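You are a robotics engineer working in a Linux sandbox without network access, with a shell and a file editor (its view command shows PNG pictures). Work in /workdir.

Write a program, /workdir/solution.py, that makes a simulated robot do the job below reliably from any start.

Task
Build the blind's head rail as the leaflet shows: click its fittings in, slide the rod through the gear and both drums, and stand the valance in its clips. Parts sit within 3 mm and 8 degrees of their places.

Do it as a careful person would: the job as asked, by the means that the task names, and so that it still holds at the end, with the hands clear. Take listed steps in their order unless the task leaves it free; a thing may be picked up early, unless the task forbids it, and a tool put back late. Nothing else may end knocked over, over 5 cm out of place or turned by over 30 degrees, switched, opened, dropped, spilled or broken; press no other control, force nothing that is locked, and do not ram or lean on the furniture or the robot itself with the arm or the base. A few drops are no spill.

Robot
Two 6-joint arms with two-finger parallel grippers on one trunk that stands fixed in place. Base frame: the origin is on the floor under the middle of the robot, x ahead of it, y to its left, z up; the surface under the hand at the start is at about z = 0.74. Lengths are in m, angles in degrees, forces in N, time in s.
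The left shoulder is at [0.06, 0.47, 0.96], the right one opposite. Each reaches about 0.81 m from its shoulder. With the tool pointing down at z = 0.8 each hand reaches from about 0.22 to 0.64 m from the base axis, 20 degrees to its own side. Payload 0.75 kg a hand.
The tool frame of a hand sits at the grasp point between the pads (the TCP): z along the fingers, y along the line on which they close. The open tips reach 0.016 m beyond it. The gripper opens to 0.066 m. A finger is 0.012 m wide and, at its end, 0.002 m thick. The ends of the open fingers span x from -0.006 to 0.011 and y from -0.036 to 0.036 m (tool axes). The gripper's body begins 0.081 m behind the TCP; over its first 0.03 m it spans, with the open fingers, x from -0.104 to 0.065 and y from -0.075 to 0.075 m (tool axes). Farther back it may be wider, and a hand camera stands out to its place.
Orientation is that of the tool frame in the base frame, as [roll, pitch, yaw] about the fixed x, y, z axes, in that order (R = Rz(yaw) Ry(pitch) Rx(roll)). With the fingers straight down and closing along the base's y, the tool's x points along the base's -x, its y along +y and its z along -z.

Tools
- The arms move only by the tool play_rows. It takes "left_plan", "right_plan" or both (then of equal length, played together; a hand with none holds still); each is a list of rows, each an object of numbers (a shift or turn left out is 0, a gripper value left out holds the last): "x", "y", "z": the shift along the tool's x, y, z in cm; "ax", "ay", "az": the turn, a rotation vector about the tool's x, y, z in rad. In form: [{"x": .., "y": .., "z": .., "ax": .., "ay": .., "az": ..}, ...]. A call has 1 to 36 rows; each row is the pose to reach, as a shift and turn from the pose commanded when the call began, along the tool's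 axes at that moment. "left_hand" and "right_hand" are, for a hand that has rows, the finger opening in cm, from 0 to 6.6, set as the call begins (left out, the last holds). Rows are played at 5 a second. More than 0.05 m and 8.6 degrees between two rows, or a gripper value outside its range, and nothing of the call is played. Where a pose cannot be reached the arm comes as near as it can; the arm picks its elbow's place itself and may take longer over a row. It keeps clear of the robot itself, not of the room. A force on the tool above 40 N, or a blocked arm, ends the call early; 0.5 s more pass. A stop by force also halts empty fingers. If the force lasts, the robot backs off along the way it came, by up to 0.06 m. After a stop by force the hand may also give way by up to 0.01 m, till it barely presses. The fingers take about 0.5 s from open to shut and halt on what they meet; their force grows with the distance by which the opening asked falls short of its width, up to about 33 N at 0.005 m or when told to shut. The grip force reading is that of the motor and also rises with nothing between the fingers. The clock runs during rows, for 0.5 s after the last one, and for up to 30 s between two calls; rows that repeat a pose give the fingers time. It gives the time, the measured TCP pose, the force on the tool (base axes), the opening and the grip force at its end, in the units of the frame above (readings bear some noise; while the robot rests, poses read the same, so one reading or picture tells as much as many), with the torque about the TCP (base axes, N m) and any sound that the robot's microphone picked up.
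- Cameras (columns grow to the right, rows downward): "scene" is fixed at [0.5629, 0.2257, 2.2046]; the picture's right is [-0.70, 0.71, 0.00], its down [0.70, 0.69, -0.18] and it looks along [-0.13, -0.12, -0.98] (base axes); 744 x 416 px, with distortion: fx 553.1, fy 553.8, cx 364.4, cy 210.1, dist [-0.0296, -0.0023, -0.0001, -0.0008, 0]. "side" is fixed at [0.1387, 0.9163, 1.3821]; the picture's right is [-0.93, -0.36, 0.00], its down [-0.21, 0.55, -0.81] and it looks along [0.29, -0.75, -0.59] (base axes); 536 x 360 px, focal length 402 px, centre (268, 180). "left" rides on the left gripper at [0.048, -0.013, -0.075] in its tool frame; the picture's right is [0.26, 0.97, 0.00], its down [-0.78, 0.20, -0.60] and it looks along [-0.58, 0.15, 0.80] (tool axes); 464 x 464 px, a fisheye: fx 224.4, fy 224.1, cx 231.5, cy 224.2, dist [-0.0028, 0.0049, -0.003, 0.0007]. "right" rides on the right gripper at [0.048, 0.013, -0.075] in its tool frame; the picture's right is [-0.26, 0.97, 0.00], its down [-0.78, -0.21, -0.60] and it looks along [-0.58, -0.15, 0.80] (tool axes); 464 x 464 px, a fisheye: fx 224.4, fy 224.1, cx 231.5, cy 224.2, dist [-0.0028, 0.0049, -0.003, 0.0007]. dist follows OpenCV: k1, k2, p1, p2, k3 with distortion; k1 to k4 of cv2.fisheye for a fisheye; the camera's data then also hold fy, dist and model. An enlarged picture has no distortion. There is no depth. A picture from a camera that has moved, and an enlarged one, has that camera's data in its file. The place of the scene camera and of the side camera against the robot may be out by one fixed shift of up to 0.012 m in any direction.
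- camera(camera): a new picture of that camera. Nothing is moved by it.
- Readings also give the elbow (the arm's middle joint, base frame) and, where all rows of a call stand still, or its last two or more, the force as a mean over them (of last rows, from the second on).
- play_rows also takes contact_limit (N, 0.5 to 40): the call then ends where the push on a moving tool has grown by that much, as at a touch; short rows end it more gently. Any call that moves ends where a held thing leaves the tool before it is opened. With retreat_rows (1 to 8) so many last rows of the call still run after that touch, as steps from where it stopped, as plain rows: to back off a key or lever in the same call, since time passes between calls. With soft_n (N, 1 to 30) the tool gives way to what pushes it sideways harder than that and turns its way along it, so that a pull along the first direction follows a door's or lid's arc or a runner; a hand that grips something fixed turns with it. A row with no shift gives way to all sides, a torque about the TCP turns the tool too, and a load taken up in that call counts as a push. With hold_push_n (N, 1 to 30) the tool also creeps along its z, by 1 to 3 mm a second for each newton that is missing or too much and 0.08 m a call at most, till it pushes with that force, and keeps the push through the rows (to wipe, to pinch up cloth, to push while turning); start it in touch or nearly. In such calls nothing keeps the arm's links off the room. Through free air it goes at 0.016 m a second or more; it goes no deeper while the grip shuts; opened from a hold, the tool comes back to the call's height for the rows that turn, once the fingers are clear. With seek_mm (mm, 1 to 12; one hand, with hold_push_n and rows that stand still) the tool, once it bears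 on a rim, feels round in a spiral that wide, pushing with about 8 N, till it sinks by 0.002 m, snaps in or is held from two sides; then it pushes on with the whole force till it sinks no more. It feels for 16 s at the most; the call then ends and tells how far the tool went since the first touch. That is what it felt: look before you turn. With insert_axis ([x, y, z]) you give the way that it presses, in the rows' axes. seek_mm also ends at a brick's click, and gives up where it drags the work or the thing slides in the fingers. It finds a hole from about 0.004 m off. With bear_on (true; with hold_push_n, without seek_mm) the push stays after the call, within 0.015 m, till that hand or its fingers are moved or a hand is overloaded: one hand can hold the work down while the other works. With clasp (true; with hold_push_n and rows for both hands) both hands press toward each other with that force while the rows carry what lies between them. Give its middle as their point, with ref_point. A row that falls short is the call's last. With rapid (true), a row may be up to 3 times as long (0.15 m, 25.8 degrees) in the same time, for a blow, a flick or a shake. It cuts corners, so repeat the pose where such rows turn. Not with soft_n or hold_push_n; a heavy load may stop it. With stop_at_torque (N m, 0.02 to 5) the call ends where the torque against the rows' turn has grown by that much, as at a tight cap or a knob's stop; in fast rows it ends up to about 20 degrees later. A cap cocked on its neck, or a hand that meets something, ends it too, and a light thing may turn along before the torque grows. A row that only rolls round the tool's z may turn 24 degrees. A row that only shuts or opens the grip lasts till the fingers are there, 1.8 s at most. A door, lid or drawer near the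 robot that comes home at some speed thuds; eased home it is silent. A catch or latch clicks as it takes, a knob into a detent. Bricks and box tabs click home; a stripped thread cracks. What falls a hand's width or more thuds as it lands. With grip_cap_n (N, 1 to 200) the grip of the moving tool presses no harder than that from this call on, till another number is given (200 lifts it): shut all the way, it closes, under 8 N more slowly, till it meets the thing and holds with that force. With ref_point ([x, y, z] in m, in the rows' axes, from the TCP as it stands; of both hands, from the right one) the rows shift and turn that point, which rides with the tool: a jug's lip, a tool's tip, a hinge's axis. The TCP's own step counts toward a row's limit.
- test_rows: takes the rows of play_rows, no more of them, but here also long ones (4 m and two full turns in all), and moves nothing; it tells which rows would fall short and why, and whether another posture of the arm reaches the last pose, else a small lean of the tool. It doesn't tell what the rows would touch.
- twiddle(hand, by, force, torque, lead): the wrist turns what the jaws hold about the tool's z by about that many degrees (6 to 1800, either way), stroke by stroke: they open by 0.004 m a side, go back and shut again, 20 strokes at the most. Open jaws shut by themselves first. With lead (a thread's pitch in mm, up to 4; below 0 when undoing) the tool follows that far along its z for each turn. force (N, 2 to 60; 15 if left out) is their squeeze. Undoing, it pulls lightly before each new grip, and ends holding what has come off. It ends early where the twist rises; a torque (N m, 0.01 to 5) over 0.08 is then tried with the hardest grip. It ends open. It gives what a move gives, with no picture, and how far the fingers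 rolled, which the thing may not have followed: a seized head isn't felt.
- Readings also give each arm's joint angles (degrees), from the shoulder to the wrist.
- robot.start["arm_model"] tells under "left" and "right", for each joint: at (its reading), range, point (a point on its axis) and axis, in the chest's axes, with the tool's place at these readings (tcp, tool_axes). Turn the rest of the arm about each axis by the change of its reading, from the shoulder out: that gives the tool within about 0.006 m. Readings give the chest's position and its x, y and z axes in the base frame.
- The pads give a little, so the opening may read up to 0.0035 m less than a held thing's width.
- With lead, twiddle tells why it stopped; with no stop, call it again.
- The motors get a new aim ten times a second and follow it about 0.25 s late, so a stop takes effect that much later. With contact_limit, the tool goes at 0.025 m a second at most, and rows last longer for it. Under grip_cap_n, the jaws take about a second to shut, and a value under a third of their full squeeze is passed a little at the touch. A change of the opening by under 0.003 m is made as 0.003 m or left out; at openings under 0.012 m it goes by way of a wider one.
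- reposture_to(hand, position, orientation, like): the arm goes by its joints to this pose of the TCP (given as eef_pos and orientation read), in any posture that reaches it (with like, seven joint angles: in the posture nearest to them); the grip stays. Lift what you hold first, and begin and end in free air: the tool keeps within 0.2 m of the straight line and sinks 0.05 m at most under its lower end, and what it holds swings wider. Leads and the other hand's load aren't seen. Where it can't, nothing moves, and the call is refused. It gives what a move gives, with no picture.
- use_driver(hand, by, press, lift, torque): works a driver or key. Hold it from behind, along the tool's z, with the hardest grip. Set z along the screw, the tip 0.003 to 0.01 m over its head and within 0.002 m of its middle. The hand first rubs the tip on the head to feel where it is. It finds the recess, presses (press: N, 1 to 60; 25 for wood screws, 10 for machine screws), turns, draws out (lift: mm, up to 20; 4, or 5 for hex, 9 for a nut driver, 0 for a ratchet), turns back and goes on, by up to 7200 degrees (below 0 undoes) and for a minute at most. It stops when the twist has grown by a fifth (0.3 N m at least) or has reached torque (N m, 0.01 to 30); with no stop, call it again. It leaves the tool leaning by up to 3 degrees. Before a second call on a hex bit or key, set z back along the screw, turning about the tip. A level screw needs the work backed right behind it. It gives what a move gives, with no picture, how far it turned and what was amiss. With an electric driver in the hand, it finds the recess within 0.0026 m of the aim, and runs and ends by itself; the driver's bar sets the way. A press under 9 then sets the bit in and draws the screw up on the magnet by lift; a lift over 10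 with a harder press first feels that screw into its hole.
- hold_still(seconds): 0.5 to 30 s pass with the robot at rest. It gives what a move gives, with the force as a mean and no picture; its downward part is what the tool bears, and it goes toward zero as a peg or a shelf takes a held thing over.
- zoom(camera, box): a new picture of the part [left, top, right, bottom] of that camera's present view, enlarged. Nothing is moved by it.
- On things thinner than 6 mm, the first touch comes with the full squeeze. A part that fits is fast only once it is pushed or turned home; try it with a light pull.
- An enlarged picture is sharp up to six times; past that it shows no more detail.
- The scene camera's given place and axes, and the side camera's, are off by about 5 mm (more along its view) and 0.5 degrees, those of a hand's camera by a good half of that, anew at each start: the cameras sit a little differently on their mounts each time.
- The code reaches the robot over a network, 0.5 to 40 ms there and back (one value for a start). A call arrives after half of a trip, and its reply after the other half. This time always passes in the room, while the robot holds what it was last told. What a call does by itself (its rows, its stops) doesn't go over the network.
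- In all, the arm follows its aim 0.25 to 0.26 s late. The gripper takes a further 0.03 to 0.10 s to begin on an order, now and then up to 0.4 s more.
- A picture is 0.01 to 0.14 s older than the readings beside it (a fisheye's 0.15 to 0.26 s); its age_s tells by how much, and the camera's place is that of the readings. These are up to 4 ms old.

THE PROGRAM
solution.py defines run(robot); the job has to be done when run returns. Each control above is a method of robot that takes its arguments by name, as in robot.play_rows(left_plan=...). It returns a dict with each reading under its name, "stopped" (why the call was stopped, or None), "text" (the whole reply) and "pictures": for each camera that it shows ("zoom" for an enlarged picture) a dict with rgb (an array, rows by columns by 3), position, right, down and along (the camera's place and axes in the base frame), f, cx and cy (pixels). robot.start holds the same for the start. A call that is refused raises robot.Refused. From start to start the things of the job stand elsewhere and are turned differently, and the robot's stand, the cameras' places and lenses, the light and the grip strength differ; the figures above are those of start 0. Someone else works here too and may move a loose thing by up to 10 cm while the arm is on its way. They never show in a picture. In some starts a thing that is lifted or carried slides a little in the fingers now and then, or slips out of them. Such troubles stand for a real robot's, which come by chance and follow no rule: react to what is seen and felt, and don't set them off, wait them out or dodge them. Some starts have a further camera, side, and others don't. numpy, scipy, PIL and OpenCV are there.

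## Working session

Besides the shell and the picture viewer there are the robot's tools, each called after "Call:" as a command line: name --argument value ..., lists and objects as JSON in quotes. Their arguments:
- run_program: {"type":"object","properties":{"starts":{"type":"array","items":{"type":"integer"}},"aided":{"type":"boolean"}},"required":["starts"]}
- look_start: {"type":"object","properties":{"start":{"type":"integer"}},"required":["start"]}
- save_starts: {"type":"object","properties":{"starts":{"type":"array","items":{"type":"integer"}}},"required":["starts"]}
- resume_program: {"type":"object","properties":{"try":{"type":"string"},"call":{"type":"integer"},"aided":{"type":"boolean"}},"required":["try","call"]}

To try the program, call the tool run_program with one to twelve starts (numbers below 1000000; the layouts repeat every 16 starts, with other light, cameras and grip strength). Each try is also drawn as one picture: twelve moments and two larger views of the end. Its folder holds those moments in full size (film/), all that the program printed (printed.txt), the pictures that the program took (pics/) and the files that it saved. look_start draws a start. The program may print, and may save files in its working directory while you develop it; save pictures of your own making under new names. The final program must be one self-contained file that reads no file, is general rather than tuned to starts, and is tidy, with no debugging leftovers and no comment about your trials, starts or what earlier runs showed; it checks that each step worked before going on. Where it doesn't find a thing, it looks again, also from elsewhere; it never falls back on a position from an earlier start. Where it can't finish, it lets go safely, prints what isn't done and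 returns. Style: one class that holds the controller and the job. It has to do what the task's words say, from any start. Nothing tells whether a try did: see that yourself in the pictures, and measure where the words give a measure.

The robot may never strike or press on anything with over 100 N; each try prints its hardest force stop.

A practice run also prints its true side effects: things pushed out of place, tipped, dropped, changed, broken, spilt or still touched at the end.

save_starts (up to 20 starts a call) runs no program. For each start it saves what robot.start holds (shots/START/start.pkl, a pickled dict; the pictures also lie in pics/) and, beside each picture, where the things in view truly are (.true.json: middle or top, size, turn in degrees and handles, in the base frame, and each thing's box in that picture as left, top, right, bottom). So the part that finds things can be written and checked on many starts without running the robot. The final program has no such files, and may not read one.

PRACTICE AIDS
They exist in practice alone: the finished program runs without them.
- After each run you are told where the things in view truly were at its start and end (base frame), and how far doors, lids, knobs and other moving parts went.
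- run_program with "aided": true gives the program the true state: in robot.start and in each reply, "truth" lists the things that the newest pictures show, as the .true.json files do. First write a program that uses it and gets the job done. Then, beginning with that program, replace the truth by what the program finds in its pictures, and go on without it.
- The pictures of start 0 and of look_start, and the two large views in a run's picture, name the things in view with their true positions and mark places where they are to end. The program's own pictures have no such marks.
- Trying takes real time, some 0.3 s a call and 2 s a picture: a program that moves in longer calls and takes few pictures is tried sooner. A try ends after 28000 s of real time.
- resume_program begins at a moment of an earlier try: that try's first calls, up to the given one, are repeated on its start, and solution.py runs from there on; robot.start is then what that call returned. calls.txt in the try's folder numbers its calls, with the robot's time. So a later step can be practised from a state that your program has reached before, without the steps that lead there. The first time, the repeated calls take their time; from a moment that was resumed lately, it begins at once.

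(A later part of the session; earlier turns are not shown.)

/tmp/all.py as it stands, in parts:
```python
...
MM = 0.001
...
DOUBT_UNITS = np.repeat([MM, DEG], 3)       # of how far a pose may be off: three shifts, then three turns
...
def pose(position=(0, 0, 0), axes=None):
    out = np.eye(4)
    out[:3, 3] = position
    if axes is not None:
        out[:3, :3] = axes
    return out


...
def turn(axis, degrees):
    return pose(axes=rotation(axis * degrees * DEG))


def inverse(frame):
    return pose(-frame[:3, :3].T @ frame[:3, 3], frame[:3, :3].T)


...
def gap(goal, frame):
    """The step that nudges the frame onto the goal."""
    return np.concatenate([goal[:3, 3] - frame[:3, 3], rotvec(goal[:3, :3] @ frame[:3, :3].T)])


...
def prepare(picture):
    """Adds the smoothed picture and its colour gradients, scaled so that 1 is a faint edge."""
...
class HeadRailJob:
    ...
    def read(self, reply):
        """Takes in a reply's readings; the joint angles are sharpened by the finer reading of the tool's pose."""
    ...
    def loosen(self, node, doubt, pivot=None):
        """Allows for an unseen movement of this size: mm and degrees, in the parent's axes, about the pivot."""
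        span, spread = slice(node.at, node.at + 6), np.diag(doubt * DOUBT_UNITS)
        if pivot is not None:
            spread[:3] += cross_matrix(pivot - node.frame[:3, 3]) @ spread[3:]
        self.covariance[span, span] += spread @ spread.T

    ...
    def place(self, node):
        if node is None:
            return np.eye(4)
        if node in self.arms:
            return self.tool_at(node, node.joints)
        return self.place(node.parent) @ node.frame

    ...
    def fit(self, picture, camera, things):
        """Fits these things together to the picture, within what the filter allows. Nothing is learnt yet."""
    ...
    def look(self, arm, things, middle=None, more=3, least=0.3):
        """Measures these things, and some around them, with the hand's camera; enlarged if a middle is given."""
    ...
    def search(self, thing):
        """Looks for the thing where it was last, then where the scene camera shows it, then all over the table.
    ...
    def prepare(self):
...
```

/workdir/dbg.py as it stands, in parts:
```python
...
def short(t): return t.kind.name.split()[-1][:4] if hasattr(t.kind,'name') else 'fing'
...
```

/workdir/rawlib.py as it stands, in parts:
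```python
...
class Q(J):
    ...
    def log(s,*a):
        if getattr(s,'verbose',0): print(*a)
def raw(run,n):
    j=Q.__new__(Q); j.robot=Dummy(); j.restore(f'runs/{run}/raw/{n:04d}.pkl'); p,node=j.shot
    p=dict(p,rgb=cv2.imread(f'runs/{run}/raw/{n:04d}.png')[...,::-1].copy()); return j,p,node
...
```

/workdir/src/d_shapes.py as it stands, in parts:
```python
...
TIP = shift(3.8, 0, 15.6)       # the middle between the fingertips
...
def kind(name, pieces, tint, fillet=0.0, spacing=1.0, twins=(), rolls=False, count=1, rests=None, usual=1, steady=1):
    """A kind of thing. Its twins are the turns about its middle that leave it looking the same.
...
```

View /workdir/v/m.png

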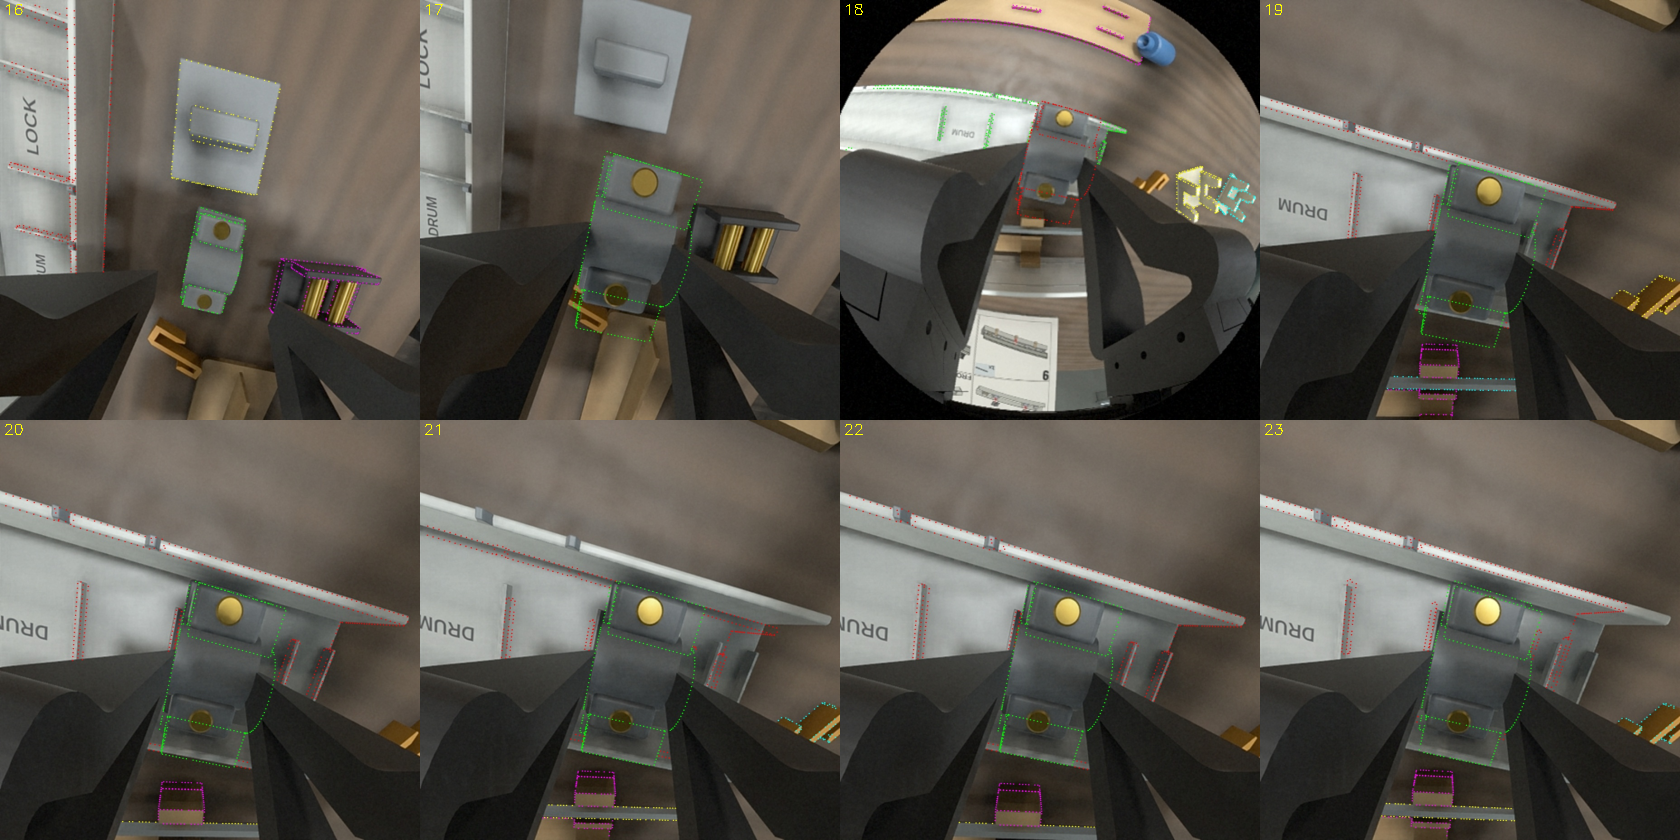

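```bash
cd /workdir && cat src/n_know.py; cat rawlib.py; python3 - <<'E'
import glob,re,collections,numpy as np
d=collections.defaultdict(list)
for f in sorted(glob.glob('runs/03[3-9]_*/log.txt')):
    L=open(f).read().splitlines()
    for i,l in enumerate(L):
        if 'in hand' in l:
            m=re.search(r'c(\d+)\s+look(\d+) ([a-z]+)(\d+)',L[i-1])
            if m: d[m[3]].append((int(m[4]),f.split('/')[1],int(m[1])))
for k,v in d.items():
    v.sort(); print(k,len(v),np.percentile([x[0] for x in v],[1,5,25,50,75]),v[:7])
E
```

```text
    # ------------------------------------------------------------ knowing where things are
    #
    # One Kalman filter holds the arms' joint errors, the cameras' places and the things' poses. Cameras and things
    # are nodes: each has a frame in its parent, which is the room (None), an arm's tool or another thing.

    def grow(self, spreads):
        """Adds independent errors to the filter and gives the index of the first."""
        at = len(self.covariance)
        self.covariance = np.pad(self.covariance, (0, len(spreads)))
        self.covariance[at:, at:] = np.diag(np.square(spreads))
        return at

    def add_node(self, frame, parent, doubt, **more):
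        self.nodes.append(Record(at=self.grow(doubt * DOUBT_UNITS), frame=frame, parent=parent, **more))
        return self.nodes[-1]

    def loosen(self, node, doubt, pivot=None):
        """Allows for an unseen movement of this size: mm and degrees, in the parent's axes, about the pivot."""
        span, spread = slice(node.at, node.at + 6), np.diag(doubt * DOUBT_UNITS)
        if pivot is not None:
            spread[:3] += cross_matrix(pivot - node.frame[:3, 3]) @ spread[3:]
        self.covariance[span, span] += spread @ spread.T

    def note_joints(self, arm, q):
        """Takes new joint readings. A joint that has moved has taken up its play anew."""
        kept = np.exp(-np.abs(q - arm.joints) / (3 * DEG))
        offsets, play, foot = np.split(arm.at + np.arange(15), [6, 12])
        arm.errors[6:12] *= kept
        self.covariance[play] *= kept[:, None]
        self.covariance[:, play] *= kept
        self.covariance[play, play] += (1 - kept ** 2) * JOINT_PLAY ** 2
        self.covariance[offsets, offsets] += np.abs(q - arm.joints) * (0.03 * DEG) ** 2
        self.covariance[foot, foot] += np.abs(q - arm.joints)[:5].sum() * (0.2 * MM) ** 2
        arm.joints = q

    @staticmethod
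    def footing(arm):
        """How the whole arm stands apart from where it is said to."""
        return nudge(pose(arm.chain.shoulder), arm.errors[12:]) @ pose(-arm.chain.shoulder)

    def tool_at(self, arm, q):
        """Where the tool truly is at these joint readings."""
        return self.footing(arm) @ forward(arm.chain, q + arm.errors[:6] + arm.errors[6:12])

    def joints_for(self, arm, tools):
        """The joint readings at which the tool truly has these poses."""
        return solve_joints(arm.chain, inverse(self.footing(arm)) @ tools) - arm.errors[:6] - arm.errors[6:12]

    def place(self, node):
        if node is None:
            return np.eye(4)
        if node in self.arms:
            return self.tool_at(node, node.joints)
        return self.place(node.parent) @ node.frame

    def rates(self, node, point):
        """How the filter's errors nudge a frame at this point that rides on the node."""
        out = np.zeros((6, len(self.covariance)))
        while node is not None and node not in self.arms:
            if node.at is not None:
                parent = self.place(node.parent)
                lever = apply(parent, node.frame[:3, 3]) - point
                out[:, node.at:node.at + 6] = np.kron(np.eye(2), parent[:3, :3])
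                out[:3, node.at + 3:node.at + 6] = cross_matrix(lever) @ parent[:3, :3]
            node = node.parent
        if node is not None:
            out[:, node.at:node.at + 12] = np.tile(joint_rates(node.chain, node.joints + node.errors[:6], point), 2)
            out[:, node.at + 12:node.at + 18] = np.eye(6)
            out[:3, node.at + 15:node.at + 18] = cross_matrix(node.chain.shoulder - point)
        return out

    def relative_rates(self, node, other):
        """How the filter's errors nudge the node as seen from the other one."""
        point = self.place(node)[:3, 3]
        return np.kron(np.eye(2), self.place(other)[:3, :3].T) @ (self.rates(node, point) - self.rates(other, point))

    def relative(self, node, other):
        return inverse(self.place(other)) @ self.place(node)

    def thing_of(self, kind):
        return next(thing for thing in self.things if thing.kind is kind)

    def middle_of(self, thing):
        return apply(self.place(thing), thing.kind.body.centre)

    def restate(self, thing, parent, frame, doubt, rates=None):
        """Gives the thing this pose in the parent; its errors are rates @ the filter's errors, plus the doubt."""
        span = slice(thing.at, thing.at + 6)
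        rates = np.zeros((6, len(self.covariance))) if rates is None else rates
        thing.frame, thing.parent = frame, parent
        self.covariance[span] = rates @ self.covariance
        self.covariance[:, span] = self.covariance @ rates.T
        self.loosen(thing, doubt)

    def attach(self, thing, parent, doubt):
        """From now on the thing rides on this parent."""
        self.restate(thing, parent, self.relative(thing, parent), doubt, self.relative_rates(thing, parent))

    def sighted(self, thing, camera, frame, doubt):
        """The camera has shown the thing lying on the table in this pose, so the camera's errors are in it."""
        middle = apply(frame, thing.kind.body.centre)
        ray, keep = middle - self.place(camera)[:3, 3], np.diag([1.0, 1, 1, 0, 0, 1])
        keep[:3, 2] -= ray / ray[2]
        self.restate(thing, None, frame, doubt, keep @ self.rates(camera, middle))

    def update(self, rates, information, pull):
        """Takes in a measurement of rates @ errors, given by its information and its pull."""
        spread = self.covariance @ rates.T
        gain = spread @ np.linalg.inv(np.eye(len(rates)) + information @ rates @ spread)
        step = gain @ pull
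        self.covariance -= gain @ information @ spread.T
        self.covariance = (self.covariance + self.covariance.T) / 2
        for arm in self.arms:
            arm.errors += step[arm.at:arm.at + 18]
        for node in self.nodes:
            node.frame = nudge(node.frame, step[node.at:node.at + 6])

    # ------------------------------------------------------------ measuring in pictures

    def fingers(self, arm):
        return [Record(side=side, at=None, parent=arm, frame=pose(side * arm.width / 2 * Y), kind=Record(body=body))
                for side, body in zip((1, -1), FINGERS)]

    def screens(self, camera, but=()):
        """All that may hide a thing from this camera, as (body, pose in the room)."""
        found = [(thing.kind.body, self.place(thing)) for thing in self.things if thing not in but and not thing.lost]
        for arm in self.arms:
            if camera.parent is arm:
                found.append((PALM, self.place(arm)))
                for finger, root in zip(self.fingers(arm), FINGER_ROOTS):
                    found += [(body, self.place(finger)) for body in (root, finger.kind.body)
                              if all(body is not thing.kind.body for thing in but)]
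        return found + [(PLATFORM, np.eye(4))]

    def fit(self, picture, camera, things):
        """Fits these things together to the picture, within what the filter allows. Nothing is learnt yet."""
        back = inverse(self.place(camera))
        rates = np.vstack([self.relative_rates(thing, camera) for thing in things])
        floor = np.concatenate([np.repeat([0.12 * MM + 0.0006 * np.linalg.norm(self.relative(thing, camera)[:3, 3]),
                                           0.1 * MM / thing.kind.body.radius], 3) for thing in things]) ** 2
        sizes, axes = np.linalg.eigh(1.5 * rates @ self.covariance @ rates.T + np.diag(floor))
        items = [(thing.kind.body, back @ self.place(thing)) for thing in things]
        fit = fit_edges(picture, items + [(body, back @ frame) for body, frame in self.screens(camera, things)],
                        len(things), axes * np.sqrt(sizes))
        if fit is not None:
            fit.rates, fit.floor = rates, floor
            fit.step = np.concatenate([gap(frame, item[1]) for frame, item in zip(fit.frames, items)])
        return fit

    def learn(self, fit, good):
        """Takes the fitted poses of the good things into the filter."""
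        used = np.repeat(good, 6)
        information = fit.information * np.outer(used, used)
        soften = np.linalg.inv(np.eye(len(used)) + information * fit.floor)
        self.update(fit.rates, soften @ information, soften @ (fit.gradient * used + information @ fit.step))

    def in_view(self, picture, camera, thing):
        """How many pixels of this thing's edges the picture should show."""
        back = inverse(self.place(camera))
        items = [(thing.kind.body, self.place(thing))] + self.screens(camera, [thing])
        return 5 * edge_samples(picture, [(body, back @ frame) for body, frame in items], 0, 5.0, 400).weight.sum()

    def measure(self, picture, camera, things, least=0.3):
        """Measures these things together. Tells for each whether the picture shows it where it is expected.

        Less is asked of the rod, whose shiny sides fade into what is behind them.
        """
        fit = self.fit(picture, camera, things)
        if fit is None:
            return np.zeros(len(things), bool)
        good = (fit.found > [least / 2 if thing.kind is ROD else least for thing in things]) & (fit.amount > 15)
        self.learn(fit, good)
        for thing, found in zip(things, fit.found):
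            thing.found = found
        return good
from dev import *
exec(open('/workdir/dbg.py').read())
class Dummy: t=0; n=0
class Q(J):
    save_pics=False
    def log(s,*a):
        if getattr(s,'verbose',0): print(*a)
def raw(run,n):
    j=Q.__new__(Q); j.robot=Dummy(); j.restore(f'runs/{run}/raw/{n:04d}.pkl'); p,node=j.shot
    p=dict(p,rgb=cv2.imread(f'runs/{run}/raw/{n:04d}.png')[...,::-1].copy()); return j,p,node
def ck(run,name):
    j=Q.__new__(Q); j.robot=Dummy(); j.restore(f'runs/{run}/ck_{name}.pkl'); return j
np.set_printoptions(precision=2,suppress=True,linewidth=200)
gear 124 [38.23 43.   48.   51.   54.  ] [(31, '039_start60', 74), (38, '037_start98', 93), (39, '033_start95', 57), (39, '038_start53', 113), (41, '036_start104', 81), (42, '033_start93', 65), (43, '033_start95', 87)]
lock 68 [46.67 48.35 53.   55.   59.  ] [(46, '037_start98', 120), (47, '038_start50', 91), (47, '039_start66', 104), (48, '036_start99', 107), (49, '036_start98', 112), (49, '037_start99', 106), (50, '033_start87', 121)]
crad 136 [53.7  59.75 65.   68.   71.25] [(48, '038_start48', 266), (53, '033_start90', 201), (55, '038_start48', 182), (58, '039_start64', 173), (59, '037_start102', 129), (59, '038_start54', 322), (59, '039_start70', 204)]
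drum 101 [47. 54. 60. 65. 70.] [(47, '033_start95', 229), (47, '038_start48', 317), (53, '033_start95', 215), (53, '036_start102', 209), (54, '033_start95', 200), (54, '039_start64', 233), (55, '033_start87', 193)]
cove 125 [43.24 46.2  51.   58.   63.  ] [(40, '038_start49', 399), (43, '033_start95', 247), (44, '036_start96', 244), (44, '039_start65', 222), (45, '039_start59', 186), (45, '039_start61', 264), (46, '039_start63', 252)]
rod 35 [57.68 60.4  67.   71.   77.  ] [(57, '036_start107', 591), (59, '033_start89', 258), (61, '036_start100', 304), (62, '039_start63', 356), (64, '033_start86', 320), (65, '033_start94', 289), (65, '036_start98', 282)]
plat 520 [48.19 54.   66.   75.   83.  ] [(38, '036_start107', 749), (39, '036_start107', 837), (46, '036_start102', 411), (46, '038_start53', 717), (48, '035_start95', 142), (48, '036_start107', 964), (49, '037_start96', 346)]
clip 241 [49. 53. 62. 67. 73.] [(13, '036_start98', 690), (36, '038_start48', 877), (49, '033_start86', 825), (49, '036_start98', 630), (51, '033_start87', 658), (52, '033_start93', 712), (52, '036_start107', 1183)]
vala 41 [71.2 74.  83.  85.  88. ] [(70, '036_start104', 802), (73, '039_start62', 703), (74, '033_start95', 837), (77, '039_start63', 807), (78, '039_start66', 925), (80, '039_start58', 913), (81, '039_start61', 887)]
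```

```bash
cd /workdir && cat > h17.py <<'E'
from rawlib import *
import time
cases=[('039_start60',74),('039_start60',76),('039_start60',78),('036_start98',690),('038_start48',877),('037_start98',93),('033_start95',57),('038_start53',113),('036_start107',749),('036_start107',837),('038_start49',399),('033_start95',247)]
for run,n in cases:
    try: j,p,cam=raw(run,n)
    except Exception as e: print(run,n,e); continue
    p=prepare(p); arm=cam.parent; t=arm.held; f0=t.frame.copy(); t0=time.time()
    e=j.fit(p,cam,[t]); j.loosen(t,(3,0.2,3,0.5,4+0.1/t.kind.body.radius,0.5),TIP[:3,3]); out=[]
    down=-j.place(arm)[2,:3]*(1,0,1)
    for d in (0,7,14,21):
        for a in (0,-25,25):
            t.frame=pose(d*MM*down)@TIP@turn(Y,a)@inverse(TIP)@f0
            m=j.fit(p,cam,[t])
            if m is not None:
                g=gap(inverse(TIP)@cam.frame@m.frames[0]@inverse(f0)@TIP,np.eye(4))/DOUBT_UNITS
                out.append((round(m.found[0],2),round(m.amount[0]),d,a,g[[0,2,4]].round(1)))
    base=out[0]; out.sort(key=lambda o:-o[0])
    print(run,n,short(t),round(e.found[0],2),round(e.amount[0]),'|',base,'|',*out[:3],round(time.time()-t0,1))
E
timeout 300 python3 h17.py
```

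```text
039_start60 74 gear 0.31 251 | (np.float64(0.27), 252, 0, 0, array([-1.5,  2.3, -2.1])) | (np.float64(0.59), 201, 7, -25, array([ -5.1,  17.9, -15.8])) (np.float64(0.59), 210, 14, 0, array([-3.4, 18.4, -5. ])) (np.float64(0.59), 200, 14, -25, array([ -5. ,  18. , -15.6])) 0.4
039_start60 76 gear 0.28 252 | (np.float64(0.26), 229, 0, 0, array([-0.3, -1. , -3.3])) | (np.float64(0.54), 205, 14, -25, array([ -4.4,  15.4, -14.8])) (np.float64(0.54), 181, 21, 0, array([-4.5, 19.1, -3.2])) (np.float64(0.52), 170, 14, 0, array([-4.2, 18.7, -2.3])) 0.4
039_start60 78 gear 0.32 253 | (np.float64(0.34), 254, 0, 0, array([ 0.4, -1.6,  0.1])) | (np.float64(0.57), 239, 14, 0, array([-0.4, 12.9,  5.2])) (np.float64(0.57), 237, 14, -25, array([ -4. ,  13.5, -15.9])) (np.float64(0.56), 237, 7, -25, array([ -4. ,  13.5, -15.9])) 0.5
036_start98 690 clip 0.13 257 | (np.float64(0.12), 275, 0, 0, array([-0.9,  0.3, -8.8])) | (np.float64(0.14), 246, 7, 0, array([-2.3,  2.3, -8.6])) (np.float64(0.14), 252, 21, 0, array([-2.7, 15.7,  6.4])) (np.float64(0.12), 275, 0, 0, array([-0.9,  0.3, -8.8])) 0.4
038_start48 877 clip 0.36 331 | (np.float64(0.36), 339, 0, 0, array([-0.2,  3.1,  0.4])) | (np.float64(0.36), 339, 0, 0, array([-0.2,  3.1,  0.4])) (np.float64(0.36), 333, 0, -25, array([ -0.3,  -2.1, -15.2])) (np.float64(0.36), 334, 7, 0, array([-0.1,  2.8,  0.7])) 0.4
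037_start98 93 gear 0.38 372 | (np.float64(0.38), 372, 0, 0, array([ 0.6, -0.9,  1.5])) | (np.float64(0.41), 369, 7, 25, array([ 0.8, -1.4, -0.7])) (np.float64(0.4), 379, 7, 0, array([ 0.6, -0.9,  1.4])) (np.float64(0.38), 372, 0, 0, array([ 0.6, -0.9,  1.5])) 0.5
033_start95 57 gear 0.39 340 | (np.float64(0.39), 340, 0, 0, array([ 0.1, -0.9,  0.2])) | (np.float64(0.39), 340, 0, 0, array([ 0.1, -0.9,  0.2])) (np.float64(0.39), 340, 0, -25, array([ 0.1, -0.9,  0.1])) (np.float64(0.39), 340, 0, 25, array([ 0. , -1. ,  2.3])) 0.5
038_start53 113 gear 0.39 360 | (np.float64(0.39), 359, 0, 0, array([-0.3, -1.3,  1.1])) | (np.float64(0.4), 304, 14, -25, array([-13.7,  10.8, -22.6])) (np.float64(0.39), 359, 0, 0, array([-0.3, -1.3,  1.1])) (np.float64(0.39), 379, 0, 25, array([-0.3, -1.2,  1.2])) 0.5
036_start107 749 plat 0.38 194 | (np.float64(0.39), 196, 0, 0, array([-0.6,  1.9, -1.8])) | (np.float64(0.59), 146, 14, 0, array([-6.9,  7.9,  3.7])) (np.float64(0.58), 147, 21, 0, array([-7.1,  8.3,  3.7])) (np.float64(0.57), 151, 7, 0, array([-6.5,  8. ,  2.7])) 0.4
036_start107 837 plat 0.39 196 | (np.float64(0.4), 198, 0, 0, array([-0.5,  1.8, -2.1])) | (np.float64(0.61), 143, 21, 0, array([-9. , 11.6,  3. ])) (np.float64(0.59), 146, 14, 0, array([-6.8,  7.8,  3.5])) (np.float64(0.58), 151, 7, 0, array([-6.3,  7.7,  2.6])) 0.4
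038_start49 399 cove 0.4 200 | (np.float64(0.39), 201, 0, 0, array([-1.1, -0.6,  0.3])) | (np.float64(0.42), 188, 7, 0, array([-1.4, -0.5,  2.9])) (np.float64(0.41), 153, 7, -25, array([ -2.7,   3.5, -27.6])) (np.float64(0.41), 188, 14, 0, array([-1.6, -0.6,  1.2])) 0.4
033_start95 247 cove 0.43 260 | (np.float64(0.44), 256, 0, 0, array([-1.8,  0.1, -0.9])) | (np.float64(0.44), 256, 0, 0, array([-1.8,  0.1, -0.9])) (np.float64(0.44), 256, 7, 0, array([-1.8,  0.2, -0.9])) (np.float64(0.41), 252, 14, 0, array([-3.2,  1.7,  0.2])) 0.5
```

```bash
cd /workdir && sed -n '/PICK rod/,/CHECKPOINT s8/p' runs/039_start61/log.txt | grep -v " look" | cut -c1-130 | sed -n '14,75p'; echo; sed -n '/PICK vala/,$p' runs/039_start62/log.txt | cut -c1-150 | head -48
```

```text
 963.5 c438   watched [-138.8    1.6   22.4]
 963.5 c438 PRESS right [99.8  0.  50.4] 15
 967.6 c440   rail moved [-0.7  0.7  0.  -0.   0.  -0.2]
 972.7 c442   sink 1 [ 1.1  4.1 25.1] -> [ 1.8 14.4 22.9  2.1 -1.8  0.7] 0.53
 974.6 c443   bear 15 [-0.1  0.1  0.   0.1 -0.1 -0.1]
 974.6 c443   pressed at [196.5  19.9  26.1] z [-1.6  4.7 -8.7]
 974.6 c443 HOLD [196.5  19.9  26.1] z [-1.6  4.7 -8.7]
 976.6 c444   slide -124 [-124.9    1.8   23.4] [-1.1 -0.1  0.4]
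 978.1 c445   slide -130 [-128.6    0.5   23.6] [-1.3 -0.1  0.3]
 980.2 c446   slide -111 [-111.2    1.5   23.1] [-1.2 -0.   0.6]
 982.0 c447   slide -101 [-101.7    1.9   23.3] [-1.4 -0.   0.5]
 983.7 c448   slide -92 [-92.    2.2  23.6] [-1.5 -0.2  0.4]
 985.7 c449   slide -82 [-82.9   1.4  22.5] [-1.4 -0.1  0.3]
 987.4 c450   slide -73 [-74.3   1.8  21.9] [-2.   0.1  0.7]
 989.1 c451   slide -64 [-66.1   1.4  22.3] [-1.9  0.1  0.4]
 990.9 c452   slide -56 [-57.5   2.1  21.9] [-2.   0.2  0.5]
 992.6 c453   slide -47 [-48.1   2.3  24. ] [-1.9 -0.3  0.5]
 994.4 c454   slide -38 [-41.4   2.1  23.4] [-1.9 -0.2  0.5]
 996.1 c455   slide -31 [-33.2   2.6  23.1] [-1.8 -0.1  0.5]
 997.9 c456   slide -23 [-25.    3.1  23.4] [-1.7 -0.1  0.6]
 999.6 c457   slide -15 [-17.9   3.3  22.7] [-1.6 -0.   0.7]
1001.3 c458   slide -9 [-13.6   3.1  22. ] [-1.7  0.2  0.8]
1003.6 c460   fingers 20.0 -> 19.9
1003.6 c460 PUSH -13.6
1003.6 c460 HOLD [197.   19.7  26.3] z [-1.6  4.7 -8.7]
1006.0 c461   glide left [-209.9    0.3   76.2] -> [-209.9   -0.7   73. ]
1013.8 c464   glide left [-388.1   -0.4   37. ] -> [-387.5   -2.    36. ]
1019.1 c468   sink 4 [-1.5 -0.5 19. ] -> [-1.7 -0.1 -1.2 -0.   0.3  0. ] 0.64
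1021.5 c469   glide left [-366.1   -0.4   17. ] -> [-366.7   -1.    15.4]
1027.2 c470   glide left [-278.4    0.    17. ] -> [-284.7   -0.3   16.4]
1028.6 c471   glide left [-284.4    0.    17. ] -> [-284.8   -0.2   16.4]
1030.7 c472   glide left [-265.4    0.    17. ] -> [-270.1   -0.2   16.8]
1032.5 c473   glide left [-260.1    0.    17. ] -> [-267.2   -0.2   16.8]
1034.2 c474   glide left [-257.2    0.    17. ] -> [-263.5   -0.2   16.8]
1036.0 c475   glide left [-253.5    1.7   17. ] -> [-262.7    1.8   16.6]
1037.7 c476   glide left [-252.6   -1.7   17. ] -> [-255.5   -1.9   17.2]
1039.4 c477   glide left [-245.5   -1.7   17. ] -> [-245.9   -2.5   16.6]
1041.8 c478   glide left [-222.4    0.    17. ] -> [-237.3   -0.4   16.3]
1045.2 c480   glide left [-197.4    0.    17. ] -> [-232.2    4.4   16. ]
1047.2 c481   glide left [-242.    0.   17.] -> [-242.1    1.1   15.9]
1049.7 c482   glide left [-242.1    1.1   75.2] -> [-242.3    0.    73.3]
1049.7 c482 TROUBLE the tilt rod does not go all the way in
1053.6 c484 SURVEY
1070.2 c496   NOTE rail [477.3 199.2 761.5] -> [480.8 156.4 761.3] up [ 0. -0.  1.] m11.4
1070.2 c496   lost []
1070.2 c496 PUSH -12.9
1070.2 c496 PRESS right [99.8  0.  50.4] 15
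1085.8 c499   rail moved [ 0.2 -0.1  0.  -0.1  0.   0. ]
1088.4 c500   glide right [211.   18.   19.3] -> [209.   19.2  22. ]
1094.0 c504   sink 4 [ 1.3  2.1 18.7] -> [ 0.6  0.8  3.   0.1 -0.1  0.3] 0.66
1095.9 c505   bear 15 [ 0.1  0.1 -0.4  0.  -0.1 -0.1]
1095.9 c505   pressed at [210.1  18.7   5.9] z [-1.2  4.4 -8.9]
1095.9 c505 HOLD [210.1  18.7   5.9] z [-1.2  4.4 -8.9]
1104.0 c508   glide left [-387.4    0.1   37. ] -> [-387.7   -1.4   36. ]
1105.9 c509   sink 1 [-1.5  0.4 19. ] -> [ 0.3  0.7 -0.2  0.1  0.  -0.2] 0.5
1108.3 c510   glide left [-365.4    0.1   17. ] -> [-365.7    1.    15.8]
1113.8 c511   glide left [-278.4   -0.    17. ] -> [-277.5   -2.    15.3]
1115.4 c512   glide left [-284.4   -0.    17. ] -> [-285.2   -0.4   15. ]
1117.5 c513   glide left [-265.4   -0.    17. ] -> [-266.7   -0.1   16.6]
1119.3 c514   glide left [-256.7   -0.    17. ] -> [-259.5   -0.3   16.9]
1121.0 c515   glide left [-249.5   -0.    17. ] -> [-252.7    1.    16.7]
1122.7 c516   glide left [-242.7   -0.    17. ] -> [-245.2    0.6   16.9]

1413.6 c655 PICK vala left w6 o22 tw0 final1 cost0.6 [544.6 125.5 772.1] z [-0.  -1.3 -9.9]
1432.6 c660   look140 vala66[-0.2 -0.3  0.1] rest58[-0.2 -0.2  0.3] rail77 boar81
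1436.2 c662   sink 1 [-0.2 -0.6 17.7] -> [-0.8  0.3  0.   0.2  0.   0.2] 0.62
1437.5 c663   fingers 0.0 -> 5.3
1440.2 c665   look141 vala82[ 0.2  0.  -0.6]
1440.2 c665   in hand [ 0.6 -0.   1.9  0.3  0.4  0.2]
1440.2 c665 INSERT vala on rail release21 z [-0.  -1.2 -9.9]
1444.5 c667   look142 rail87[ 0.3 -0.4 -0.9] vala90[ 0.   0.  -0.2] boar70 rest67 rod70
1446.7 c669   look143 vala90[-0.   0.  -0.2] rail88[-0.4  0.3 -0.3] boar74 rest69 rod70
1449.1 c670   sink 1 [-0.5  0.3  9.3] -> [ 0.1  0.3  0.1  0.1 -0.1 -0.2] 0.54
1449.1 c670   offset [-0.3 -2.9 32. ] [ 0.1  0.1 -0.2]
1450.6 c672   look144 vala91[-0.  -0.  -0.1] rail84[-0.2 -0.   0.2] boar69 rest67 rod70
1457.2 c676   sink 4 [-1.1  1.  22.3] -> [-1.4  1.5  0.1  0.1  0.   0.1] 0.67
1457.2 c676   offset [-1.6 -0.9 -1. ] [-0.   0.1  0.1]
1458.5 c677   fingers 21.3 -> 21.3
1460.2 c679   look145 rail87[ 0.1 -0.6  0.2] vala97[-0.3 -0.6  0.3] boar73 rest76 rod72
1460.2 c679   seated True [  0.  -35.5   5.7] [0.2 0.  0.1]
1466.3 c681   look146 rail62[-0.7  1.1 -1. ] vala96[-0.7  1.  -1. ] rest60 boar64 gear50
1466.3 c682   offset [-2.5 -0.6 -0. ] [ 0.2 -0.   0.1]
1466.3 c682 TROUBLE the valance is not in its place
1469.2 c684 SURVEY
1477.9 c695   lost []
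1477.9 c695 PICK vala left w6 o22 tw0 final1 cost0.4 [384.6 114.7 771.8] z [  0.1  -0.  -10. ]
1489.9 c698   look147 vala72[-0.5  0.4 -0.1] rail76[-0.6  0.4 -0.1] boar70 rest94
1493.3 c700   sink 1 [-0.6 -0.4 14.5] -> [-0.4 -0.4 -0.5 -0.   0.1  0.3] 0.67
1494.7 c701   fingers 0.0 -> 5.3
1497.4 c703   look148 vala73[-0.   0.  -0.2]
1497.4 c703   in hand [ 0.3  0.  -0.1  0.2 -0.1  0.2]
1497.4 c703 INSERT vala on rail release21 z [  0.1   0.  -10. ]
1499.3 c705   look149 rail82[ 0.3 -0.8 -0.4] vala72[ 0.  -0.  -0.3] boar58 rest77 rod72
1501.6 c707   look150 vala74[-0.   0.  -0.1] rail74[-0.5  0.6 -0.1] boar63 rest94 rod68
1503.9 c708   sink 1 [ 0.1 -0.1 10. ] -> [-1.   0.8 -0.9  0.2  0.5  0.3] 0.6
1503.9 c708   offset [-0.9 -4.3 31.2] [-0.5  0.2  0.3]
1505.4 c710   look151 vala65[-0.   0.   0.3] rail71[ 0.2 -0.2  0.1] boar70 rest93 rod48
1508.3 c711   sink 1 [-1.3  0.7 20.9] -> [-1.5  0.1  1.   0.2 -0.   0.2] 0.7
1508.3 c711   offset [-0.1 -1.1  0.1] [0.  0.2 0.2]
1509.6 c712   fingers 21.3 -> 21.3
1511.5 c714   look152 rail76[-0.2  0.9  0.1] vala94[-1.  1.  0.] boar68 rest94 rod53
1511.5 c714   seated True [ -0.  -35.8   5.6] [0.  0.  0.1]
1515.2 c716   look153 rail63[-0.1 -0.6 -0. ] vala98[-0. -1. -0.] rest58 boar63 gear46
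1515.2 c717   offset [-0.4 -0.9 -0.1] [0. 0. 0.]
1515.2 c717 CHECKPOINT s14 rail [420.4 112.9 740.3]
1524.1 c719 DONE
1524.1 c719 real 2345.874231815338 cpu 169.381958359
```

```bash
cd /workdir && awk '/^--- (439|440|441|442|443|500|501) /{p=1} /^--- /{if($2!~/^(439|440|441|442|443|500|501)$/)p=0} p' runs/039_start61/calls.log | grep -E "^---|right_(eef|grip|contact|joint)|heard|stopped|short|reach" | cut -c1-120; sed -n '/c7[34][0-9] PICK plat/,/TROUBLE/p' runs/036_start107/log.txt | cut -c1-140 | head -24; sed -n '/PICK rod/,/TROUBLE/p' runs/039_start66/log.txt | cut -c1-130 | grep -v " look" | head -40
```

```text
--- 439 play_rows
right_eef_pos: [0.498, -0.0105, 0.835]
right_contact_force: [-0.1, -1.5, 0.4]
right_grip_width: 0.0656
right_joint angles: [50.5, 50.6, 0.0, 57.1, -17.4, 50.0, 43.4]
--- 440 camera
--- 441 play_rows
right_eef_pos: [0.4982, -0.007, 0.7849]
right_contact_force: [3.4, 5.0, 2.6]
right_grip_width: 0.0
right_joint angles: [50.7, 55.2, 0.0, 58.5, -19.3, 43.4, 46.7]
--- 442 play_rows
right_eef_pos: [0.4987, 0.0028, 0.7826]
right_contact_force: [-2.1, 1.2, 10.9]
right_grip_width: 0.0
right_joint angles: [51.4, 56.3, 0.0, 57.2, -20.6, 42.2, 48.3]
--- 443 play_rows
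right_eef_pos: [0.4986, 0.0029, 0.7826]
right_contact_force: [4.4, 6.0, 13.7]
right_grip_width: 0.0
right_joint angles: [51.4, 56.3, 0.0, 57.4, -20.8, 42.0, 48.6]
--- 500 play_rows
right_eef_pos: [0.5006, -0.0518, 0.7788]
right_contact_force: [1.4, 0.5, 0.9]
right_grip_width: 0.0
right_joint angles: [47.6, 49.7, 0.0, 70.6, -20.7, 37.4, 47.0]
--- 501 play_rows
right_eef_pos: [0.4996, -0.0538, 0.7775]
right_contact_force: [3.3, 2.6, -1.2]
right_grip_width: 0.0
right_joint angles: [47.6, 49.7, 0.0, 70.8, -20.8, 37.8, 47.0]
1381.5 c740 PICK plat left w11 o27 tw0 final1 cost2.0 [493.3 338.  765.5] z [ 6.1  3.6 -7.1]
1397.7 c743   look121 plat49[-0.1  1.2  1.2] vala94[0.5 0.6 1.2] clip51 rail58
1401.8 c745   sink 1 [ 0.3 -0.3 36. ] -> [-0.7  1.3 -0.2  0.  -0.1  0.1] 0.61
1404.4 c747   fingers 0.0 -> 9.9
1407.3 c749   look122 plat38[ 0.3  1.2 -2.5]
1407.3 c749   in hand [-0.4 -0.2  1.4  0.7 -1.8 -1.6]
1407.3 c749 INSERT plat on rail release20 z [ 6.8  0.4 -7.3]
1414.2 c751   look123 rail73[ 0.2  0.4 -0.8] plat31[-0.   0.1  0. ] rest69 vala77 gear45
1416.5 c753   look124 plat36[-0.   0.1  0. ] rail66[ 0.3 -0.1 -0. ] gear51 vala74 rest75
1418.8 c754   sink 1 [-0.1 -0.2 11.3] -> [ 1.2 -0.7  0.7 -0.3 -0.  -0.2] 0.65
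1418.8 c754   offset [ 0.8  1.2 31.7] [ 0.  -0.3 -0.2]
1420.5 c756   look125 plat41[ 0.  0. -0.] rail75[0.3 0.  0.3] gear54 clip75 rod56
1424.1 c758   sink 2 [ 1.6 -1.3 14.5] -> [ 5.3 -2.1 13.8 -0.5 -1.7  0.1] 0.86
1424.1 c758   offset [ 2.4  5.5 12.8] [ 1.6 -0.6  0.1]
1426.0 c760   look126 plat42[0.8 0.5 0.7] rail70[ 2.1 -0.3  0. ] gear47 rest75 vala85
1429.2 c762   sink 2 [-4.4  0.6  9.4] -> [-0.1 -0.3 -1.4  0.  -0.3 -0.2] 0.86
1429.2 c762   offset [ 0.3 -0.  29.6] [ 0.3  0.  -0.2]
1430.9 c764   look127 plat38[-0.1  0.  -0.3] rail73[-0.   0.2 -0.2] gear54 clip82 vala71
1433.3 c765   sink 1 [ 0.9 -0.9 14.6] -> [ 5.5 -1.8 14.5 -0.3 -1.9 -0.2] 0.86
1433.3 c765   offset [ 2.1  5.8 13.5] [ 1.9 -0.4 -0.2]
1435.3 c767   look128 plat40[-0.2  0.2 -0.3] rail65[ 1.9  0.9 -0.7] gear46 vala72 rest56
1438.4 c769   sink 2 [-3.1 -0.1  8.3] -> [-1.  -0.6 -2.6 -0.2  0.  -0.1] 0.86
1438.4 c769   offset [ 0.6 -1.  28.4] [-0.  -0.2 -0.1]
1440.2 c771   SHIFT plat held [-2.4 -0.1  3.8 -0.8  0.5 -0.6]
 622.1 c313 PICK rod left w6 o16 tw0 final1 cost0.3 [592.2 230.  759. ] z [ 0.1 -1.7 -9.8]
 637.4 c321   sink 4 [-2.1  0.1 11.6] -> [-2.6  0.2  0.1  0.1  0.4 -0.3] 0.93
 640.1 c323   fingers 0.0 -> 5.9
 642.6 c325   SHIFT rod held [ 0.4 -0.1  2.5  0.2 -1.6  0.4]
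 642.6 c325   in hand [-0.3  0.1  3.3  0.2 -1.9  0.4]
 658.0 c329   rail moved [-0.4 -1.5 -0.  -0.  -0.   0.4]
 658.0 c330   SHIFT rod held [-1.4  0.  -2.4  0.   1.4 -0. ]
 661.8 c331   slide -200 [-198.7   -2.2   20.9] [-0.3 -0.1 -0.1]
 663.1 c332   slide -195 [-196.1   -0.5   21.6] [-0.4 -0.1  0.2]
 663.1 c334   watched [-193.7   -2.1   19.6]
 665.7 c335   slide -189 [-189.4   -0.8   21.2] [-0.7  0.   0.2]
 668.0 c336   slide -173 [-178.6   -0.9   20.3] [-0.6  0.3  0.6]
 668.0 c338   watched [-182.6   -2.6   19.3]
 670.6 c339   slide -195 [-193.5   -2.4   21.6] [-1.4 -0.1  0.2]
 670.6 c341   watched [-194.7   -1.6   21.7]
 673.2 c342   slide -189 [-189.    -0.1   22.4] [-1.2 -0.4 -0. ]
 675.5 c343   slide -173 [-175.3   -1.4   22.3] [-1.5 -0.2  0.3]
 675.5 c344   SHIFT rail  [-1.5 -7.4  0.   0.   0.   0.1]
 675.5 c345   watched [-180.3    0.1   22.4]
 678.1 c346   slide -195 [-193.7   -3.9   21.6] [-2.1 -0.2 -0.2]
 678.1 c348   watched [-193.6   -4.2   22.3]
 680.6 c349   slide -189 [-188.2   -1.4   21.4] [-2.6  0.   0. ]
 682.9 c350   slide -173 [-179.     0.3   20.2] [-2.9  0.1  0.5]
 682.9 c352   watched [-185.    -2.2   18.9]
 685.2 c353   slide -195 [-194.4   -1.5   21. ] [-3.4  0.1  0.1]
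 685.2 c355   watched [-194.9   -1.7   21.5]
 687.7 c356   slide -189 [-188.8   -6.2   20.7] [-4.2 -0.1 -0.1]
 690.0 c357   slide -173 [-178.8   -4.6   20.1] [-4.4  0.2  0.4]
 690.0 c359   watched [-185.2   -6.1   18.4]
 692.5 c360   slide -195 [-194.4   -2.7   21.7] [-5.1 -0.1  0. ]
 692.5 c362   watched [-194.9   -2.2   21.2]
 695.0 c363   slide -189 [-189.9   -0.6   21.2] [-5.8  0.1  0.3]
 697.3 c364   slide -173 [-178.8   -2.    21.8] [-6.   0.3  0.4]
 697.3 c365   SHIFT rail  [-2.2  4.4 -0.  -0.  -0.   0.3]
 697.3 c366   SHIFT rail  [  3.  -11.   -0.   -0.   -0.   -0.4]
 697.3 c366   watched [-185.1   -2.9   19.9]
 699.6 c367   slide -195 [-194.2   -3.3   22. ] [-7.1 -0.2  0.2]
 699.6 c369   watched [-194.5   -2.6   21.3]
 702.1 c370   slide -189 [-190.     0.3   19.7] [-6.8  0.3  0.4]
 704.4 c371   slide -173 [-176.9   -1.    18.5] [-6.9  0.1  0.6]
```

```bash
cd /workdir && sed -n '/PICK vala/,$p' runs/039_start66/log.txt | cut -c1-150 | head -64
```

```text
1805.1 c893 PICK vala left w6 o22 tw0 final1 cost1.2 [634.  231.4 772.2] z [ 0.2 -3.8 -9.2]
1822.5 c897   look190 vala95[-1.2 -0.4  0. ] rest61[-1.2 -0.5  0.1] rail81 boar78
1828.3 c901   sink 3 [ 0.6  0.2 18.6] -> [-0.9 -0.1  2.5  0.4 -0.1 -0.1] 0.48
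1831.0 c903   fingers 0.0 -> 5.1
1832.9 c904 STOP stopped in row 5 (left hand): the held thing left the tool; the commanded pose is now the measured one
1833.6 c905 TROUBLE the left arm was stopped: stopped in row 5 (left hand): the held thing left the tool; the commanded pose is now the measured one
1836.3 c907 SURVEY
1843.4 c916   NOTE vala [630.  232.4 806.9] -> [630.3 234.4 766. ] up [-0.  0.  1.] m15.0
1843.4 c916   lost []
1843.4 c916 PICK vala left w6 o22 tw0 final1 cost1.2 [633.7 234.5 771.9] z [ 0.1 -3.8 -9.2]
1853.6 c919   look191 vala86[-4.5 -1.  -0.2] rail85[ 0.7 -0.2 -0.3] rest36 rod91
1857.0 c921   sink 1 [-1.3  0.6 14. ] -> [-0.1 -0.2  2.4 -0.1  0.  -0.2] 0.48
1859.6 c923   fingers 0.0 -> 5.1
1862.6 c925   look192 vala78[0.5 0.  0.1]
1862.6 c925   in hand [ 0.3  0.2  2.3 -0.4 -0.1  0.2]
1862.6 c925 INSERT vala on rail release21 z [-0.1 -3.8 -9.2]
1867.3 c927   look193 rail57[-0.7 -0.6 -0.8] vala77[0.  0.1 0. ] rest37 boar66 rod48
1869.7 c929   SHIFT rail  [ 2.3 -1.5  0.  -0.  -0.  -0. ]
1869.7 c929   look194 vala79[0.  0.1 0. ] rail90[-0.1 -0.3  0.1] rest40 boar61 rod69
1873.3 c931   sink 2 [-2.2  2.2 10.9] -> [-0.1  0.3 -0.3 -0.1  0.1 -0. ] 0.52
1873.3 c931   offset [-0.3 -3.2 31.8] [-0.1 -0.1 -0. ]
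1874.8 c933   look195 vala84[-0.  0.  0.] rail91[0.  0.3 0.5] boar65 rest41 rod74
1878.0 c934   sink 1 [-0.9  0.1 22.1] -> [-1.5 -0.5  0.9 -0.   0.  -0.2] 0.59
1878.0 c934   offset [ 0.5 -1.1 -0. ] [-0.  -0.  -0.2]
1879.3 c935   fingers 21.1 -> 21.1
1881.2 c937   look196 rail66[-0.7 -0.1  0.4] vala92[-1.4 -0.1  0.5] boar64 rest38 rod72
1881.2 c937   seated True [  0.  -35.7   5.7] [ 0.2  0.  -0.1]
1886.0 c939   look197 rail66[-0.3  3.3  0.1] vala91[-0.1  3.2  0.2] boar61 rest45 gear66
1886.0 c940   offset [ 2.8 -0.7  0. ] [ 0.3 -0.  -0.2]
1886.0 c940 TROUBLE the valance is not in its place
1888.9 c942 SURVEY
1895.8 c951   NOTE rest [615.5 231.3 752.7] -> [606.6 231.5 752.9] up [ 0. -0.  1.] m12.2
1895.8 c951   lost []
1895.8 c951 PICK vala left w6 o22 tw0 final1 cost0.4 [474.9 205.3 771.7] z [  0.1  -0.  -10. ]
1906.8 c954   look198 vala94[-0.7  0.4  0.2] rail75[-0.5  0.3  0.3] boar68 rest84
1913.7 c959   sink 4 [ 1.3 -0.5 14.4] -> [ 1.3 -0.4  1.1  0.4 -0.5  0.2] 0.59
1916.4 c961   fingers 0.0 -> 5.1
1919.1 c963   look199 vala85[ 0.1 -0.1 -0.2]
1919.1 c963   in hand [ 0.4  0.   1.6 -0.2 -0.5 -0.1]
1919.1 c963 INSERT vala on rail release21 z [  0.    0.1 -10. ]
1921.0 c965   look200 rail84[ 0.1 -0.3 -0.2] vala78[ 0.  -0.1 -0.2] rest78 boar72 rod70
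1923.4 c967   look201 vala81[ 0.  -0.  -0.2] rail87[-0.6  0.3 -0.1] rest81 boar69 rod65
1929.1 c971   sink 4 [ 1.1 -1.2  9.5] -> [ 0.  -0.2  0.9 -0.   0.1  0. ] 0.46
1929.1 c971   offset [ 0.2 -3.  32.9] [-0.1 -0.   0. ]
1930.6 c973   look202 vala82[ 0.  -0.  -0.2] rail86[ 0.4 -0.   0.2] boar69 rest84 rod61
1937.2 c977   sink 4 [-1.   0.2 23. ] -> [-0.2 -0.9  1.1  0.2 -0.3  0.1] 0.54
1937.2 c977   offset [0.9 0.3 0.1] [0.3 0.2 0.1]
1938.5 c978   fingers 21.1 -> 21.1
1940.2 c980   look203 rail70[ 0.6 -0.3  0.2] vala94[ 0.3 -0.4 -0. ] boar69 rest84 rod66
1940.2 c980   seated True [  0.  -35.3   5.5] [0. 0. 0.]
1945.3 c982   look204 rail81[0.9 0.1 0.1] vala99[ 0.8 -0.1  0. ] boar67 rest61 gear61
1945.3 c983   offset [ 0.3 -0.4 -0.2] [-0.  0.  0.]
1945.3 c983 CHECKPOINT s14 rail [510.8 207.5 740.1]
1952.5 c984 DONE
1952.5 c984 real 3131.2576127052307 cpu 214.121563792
```

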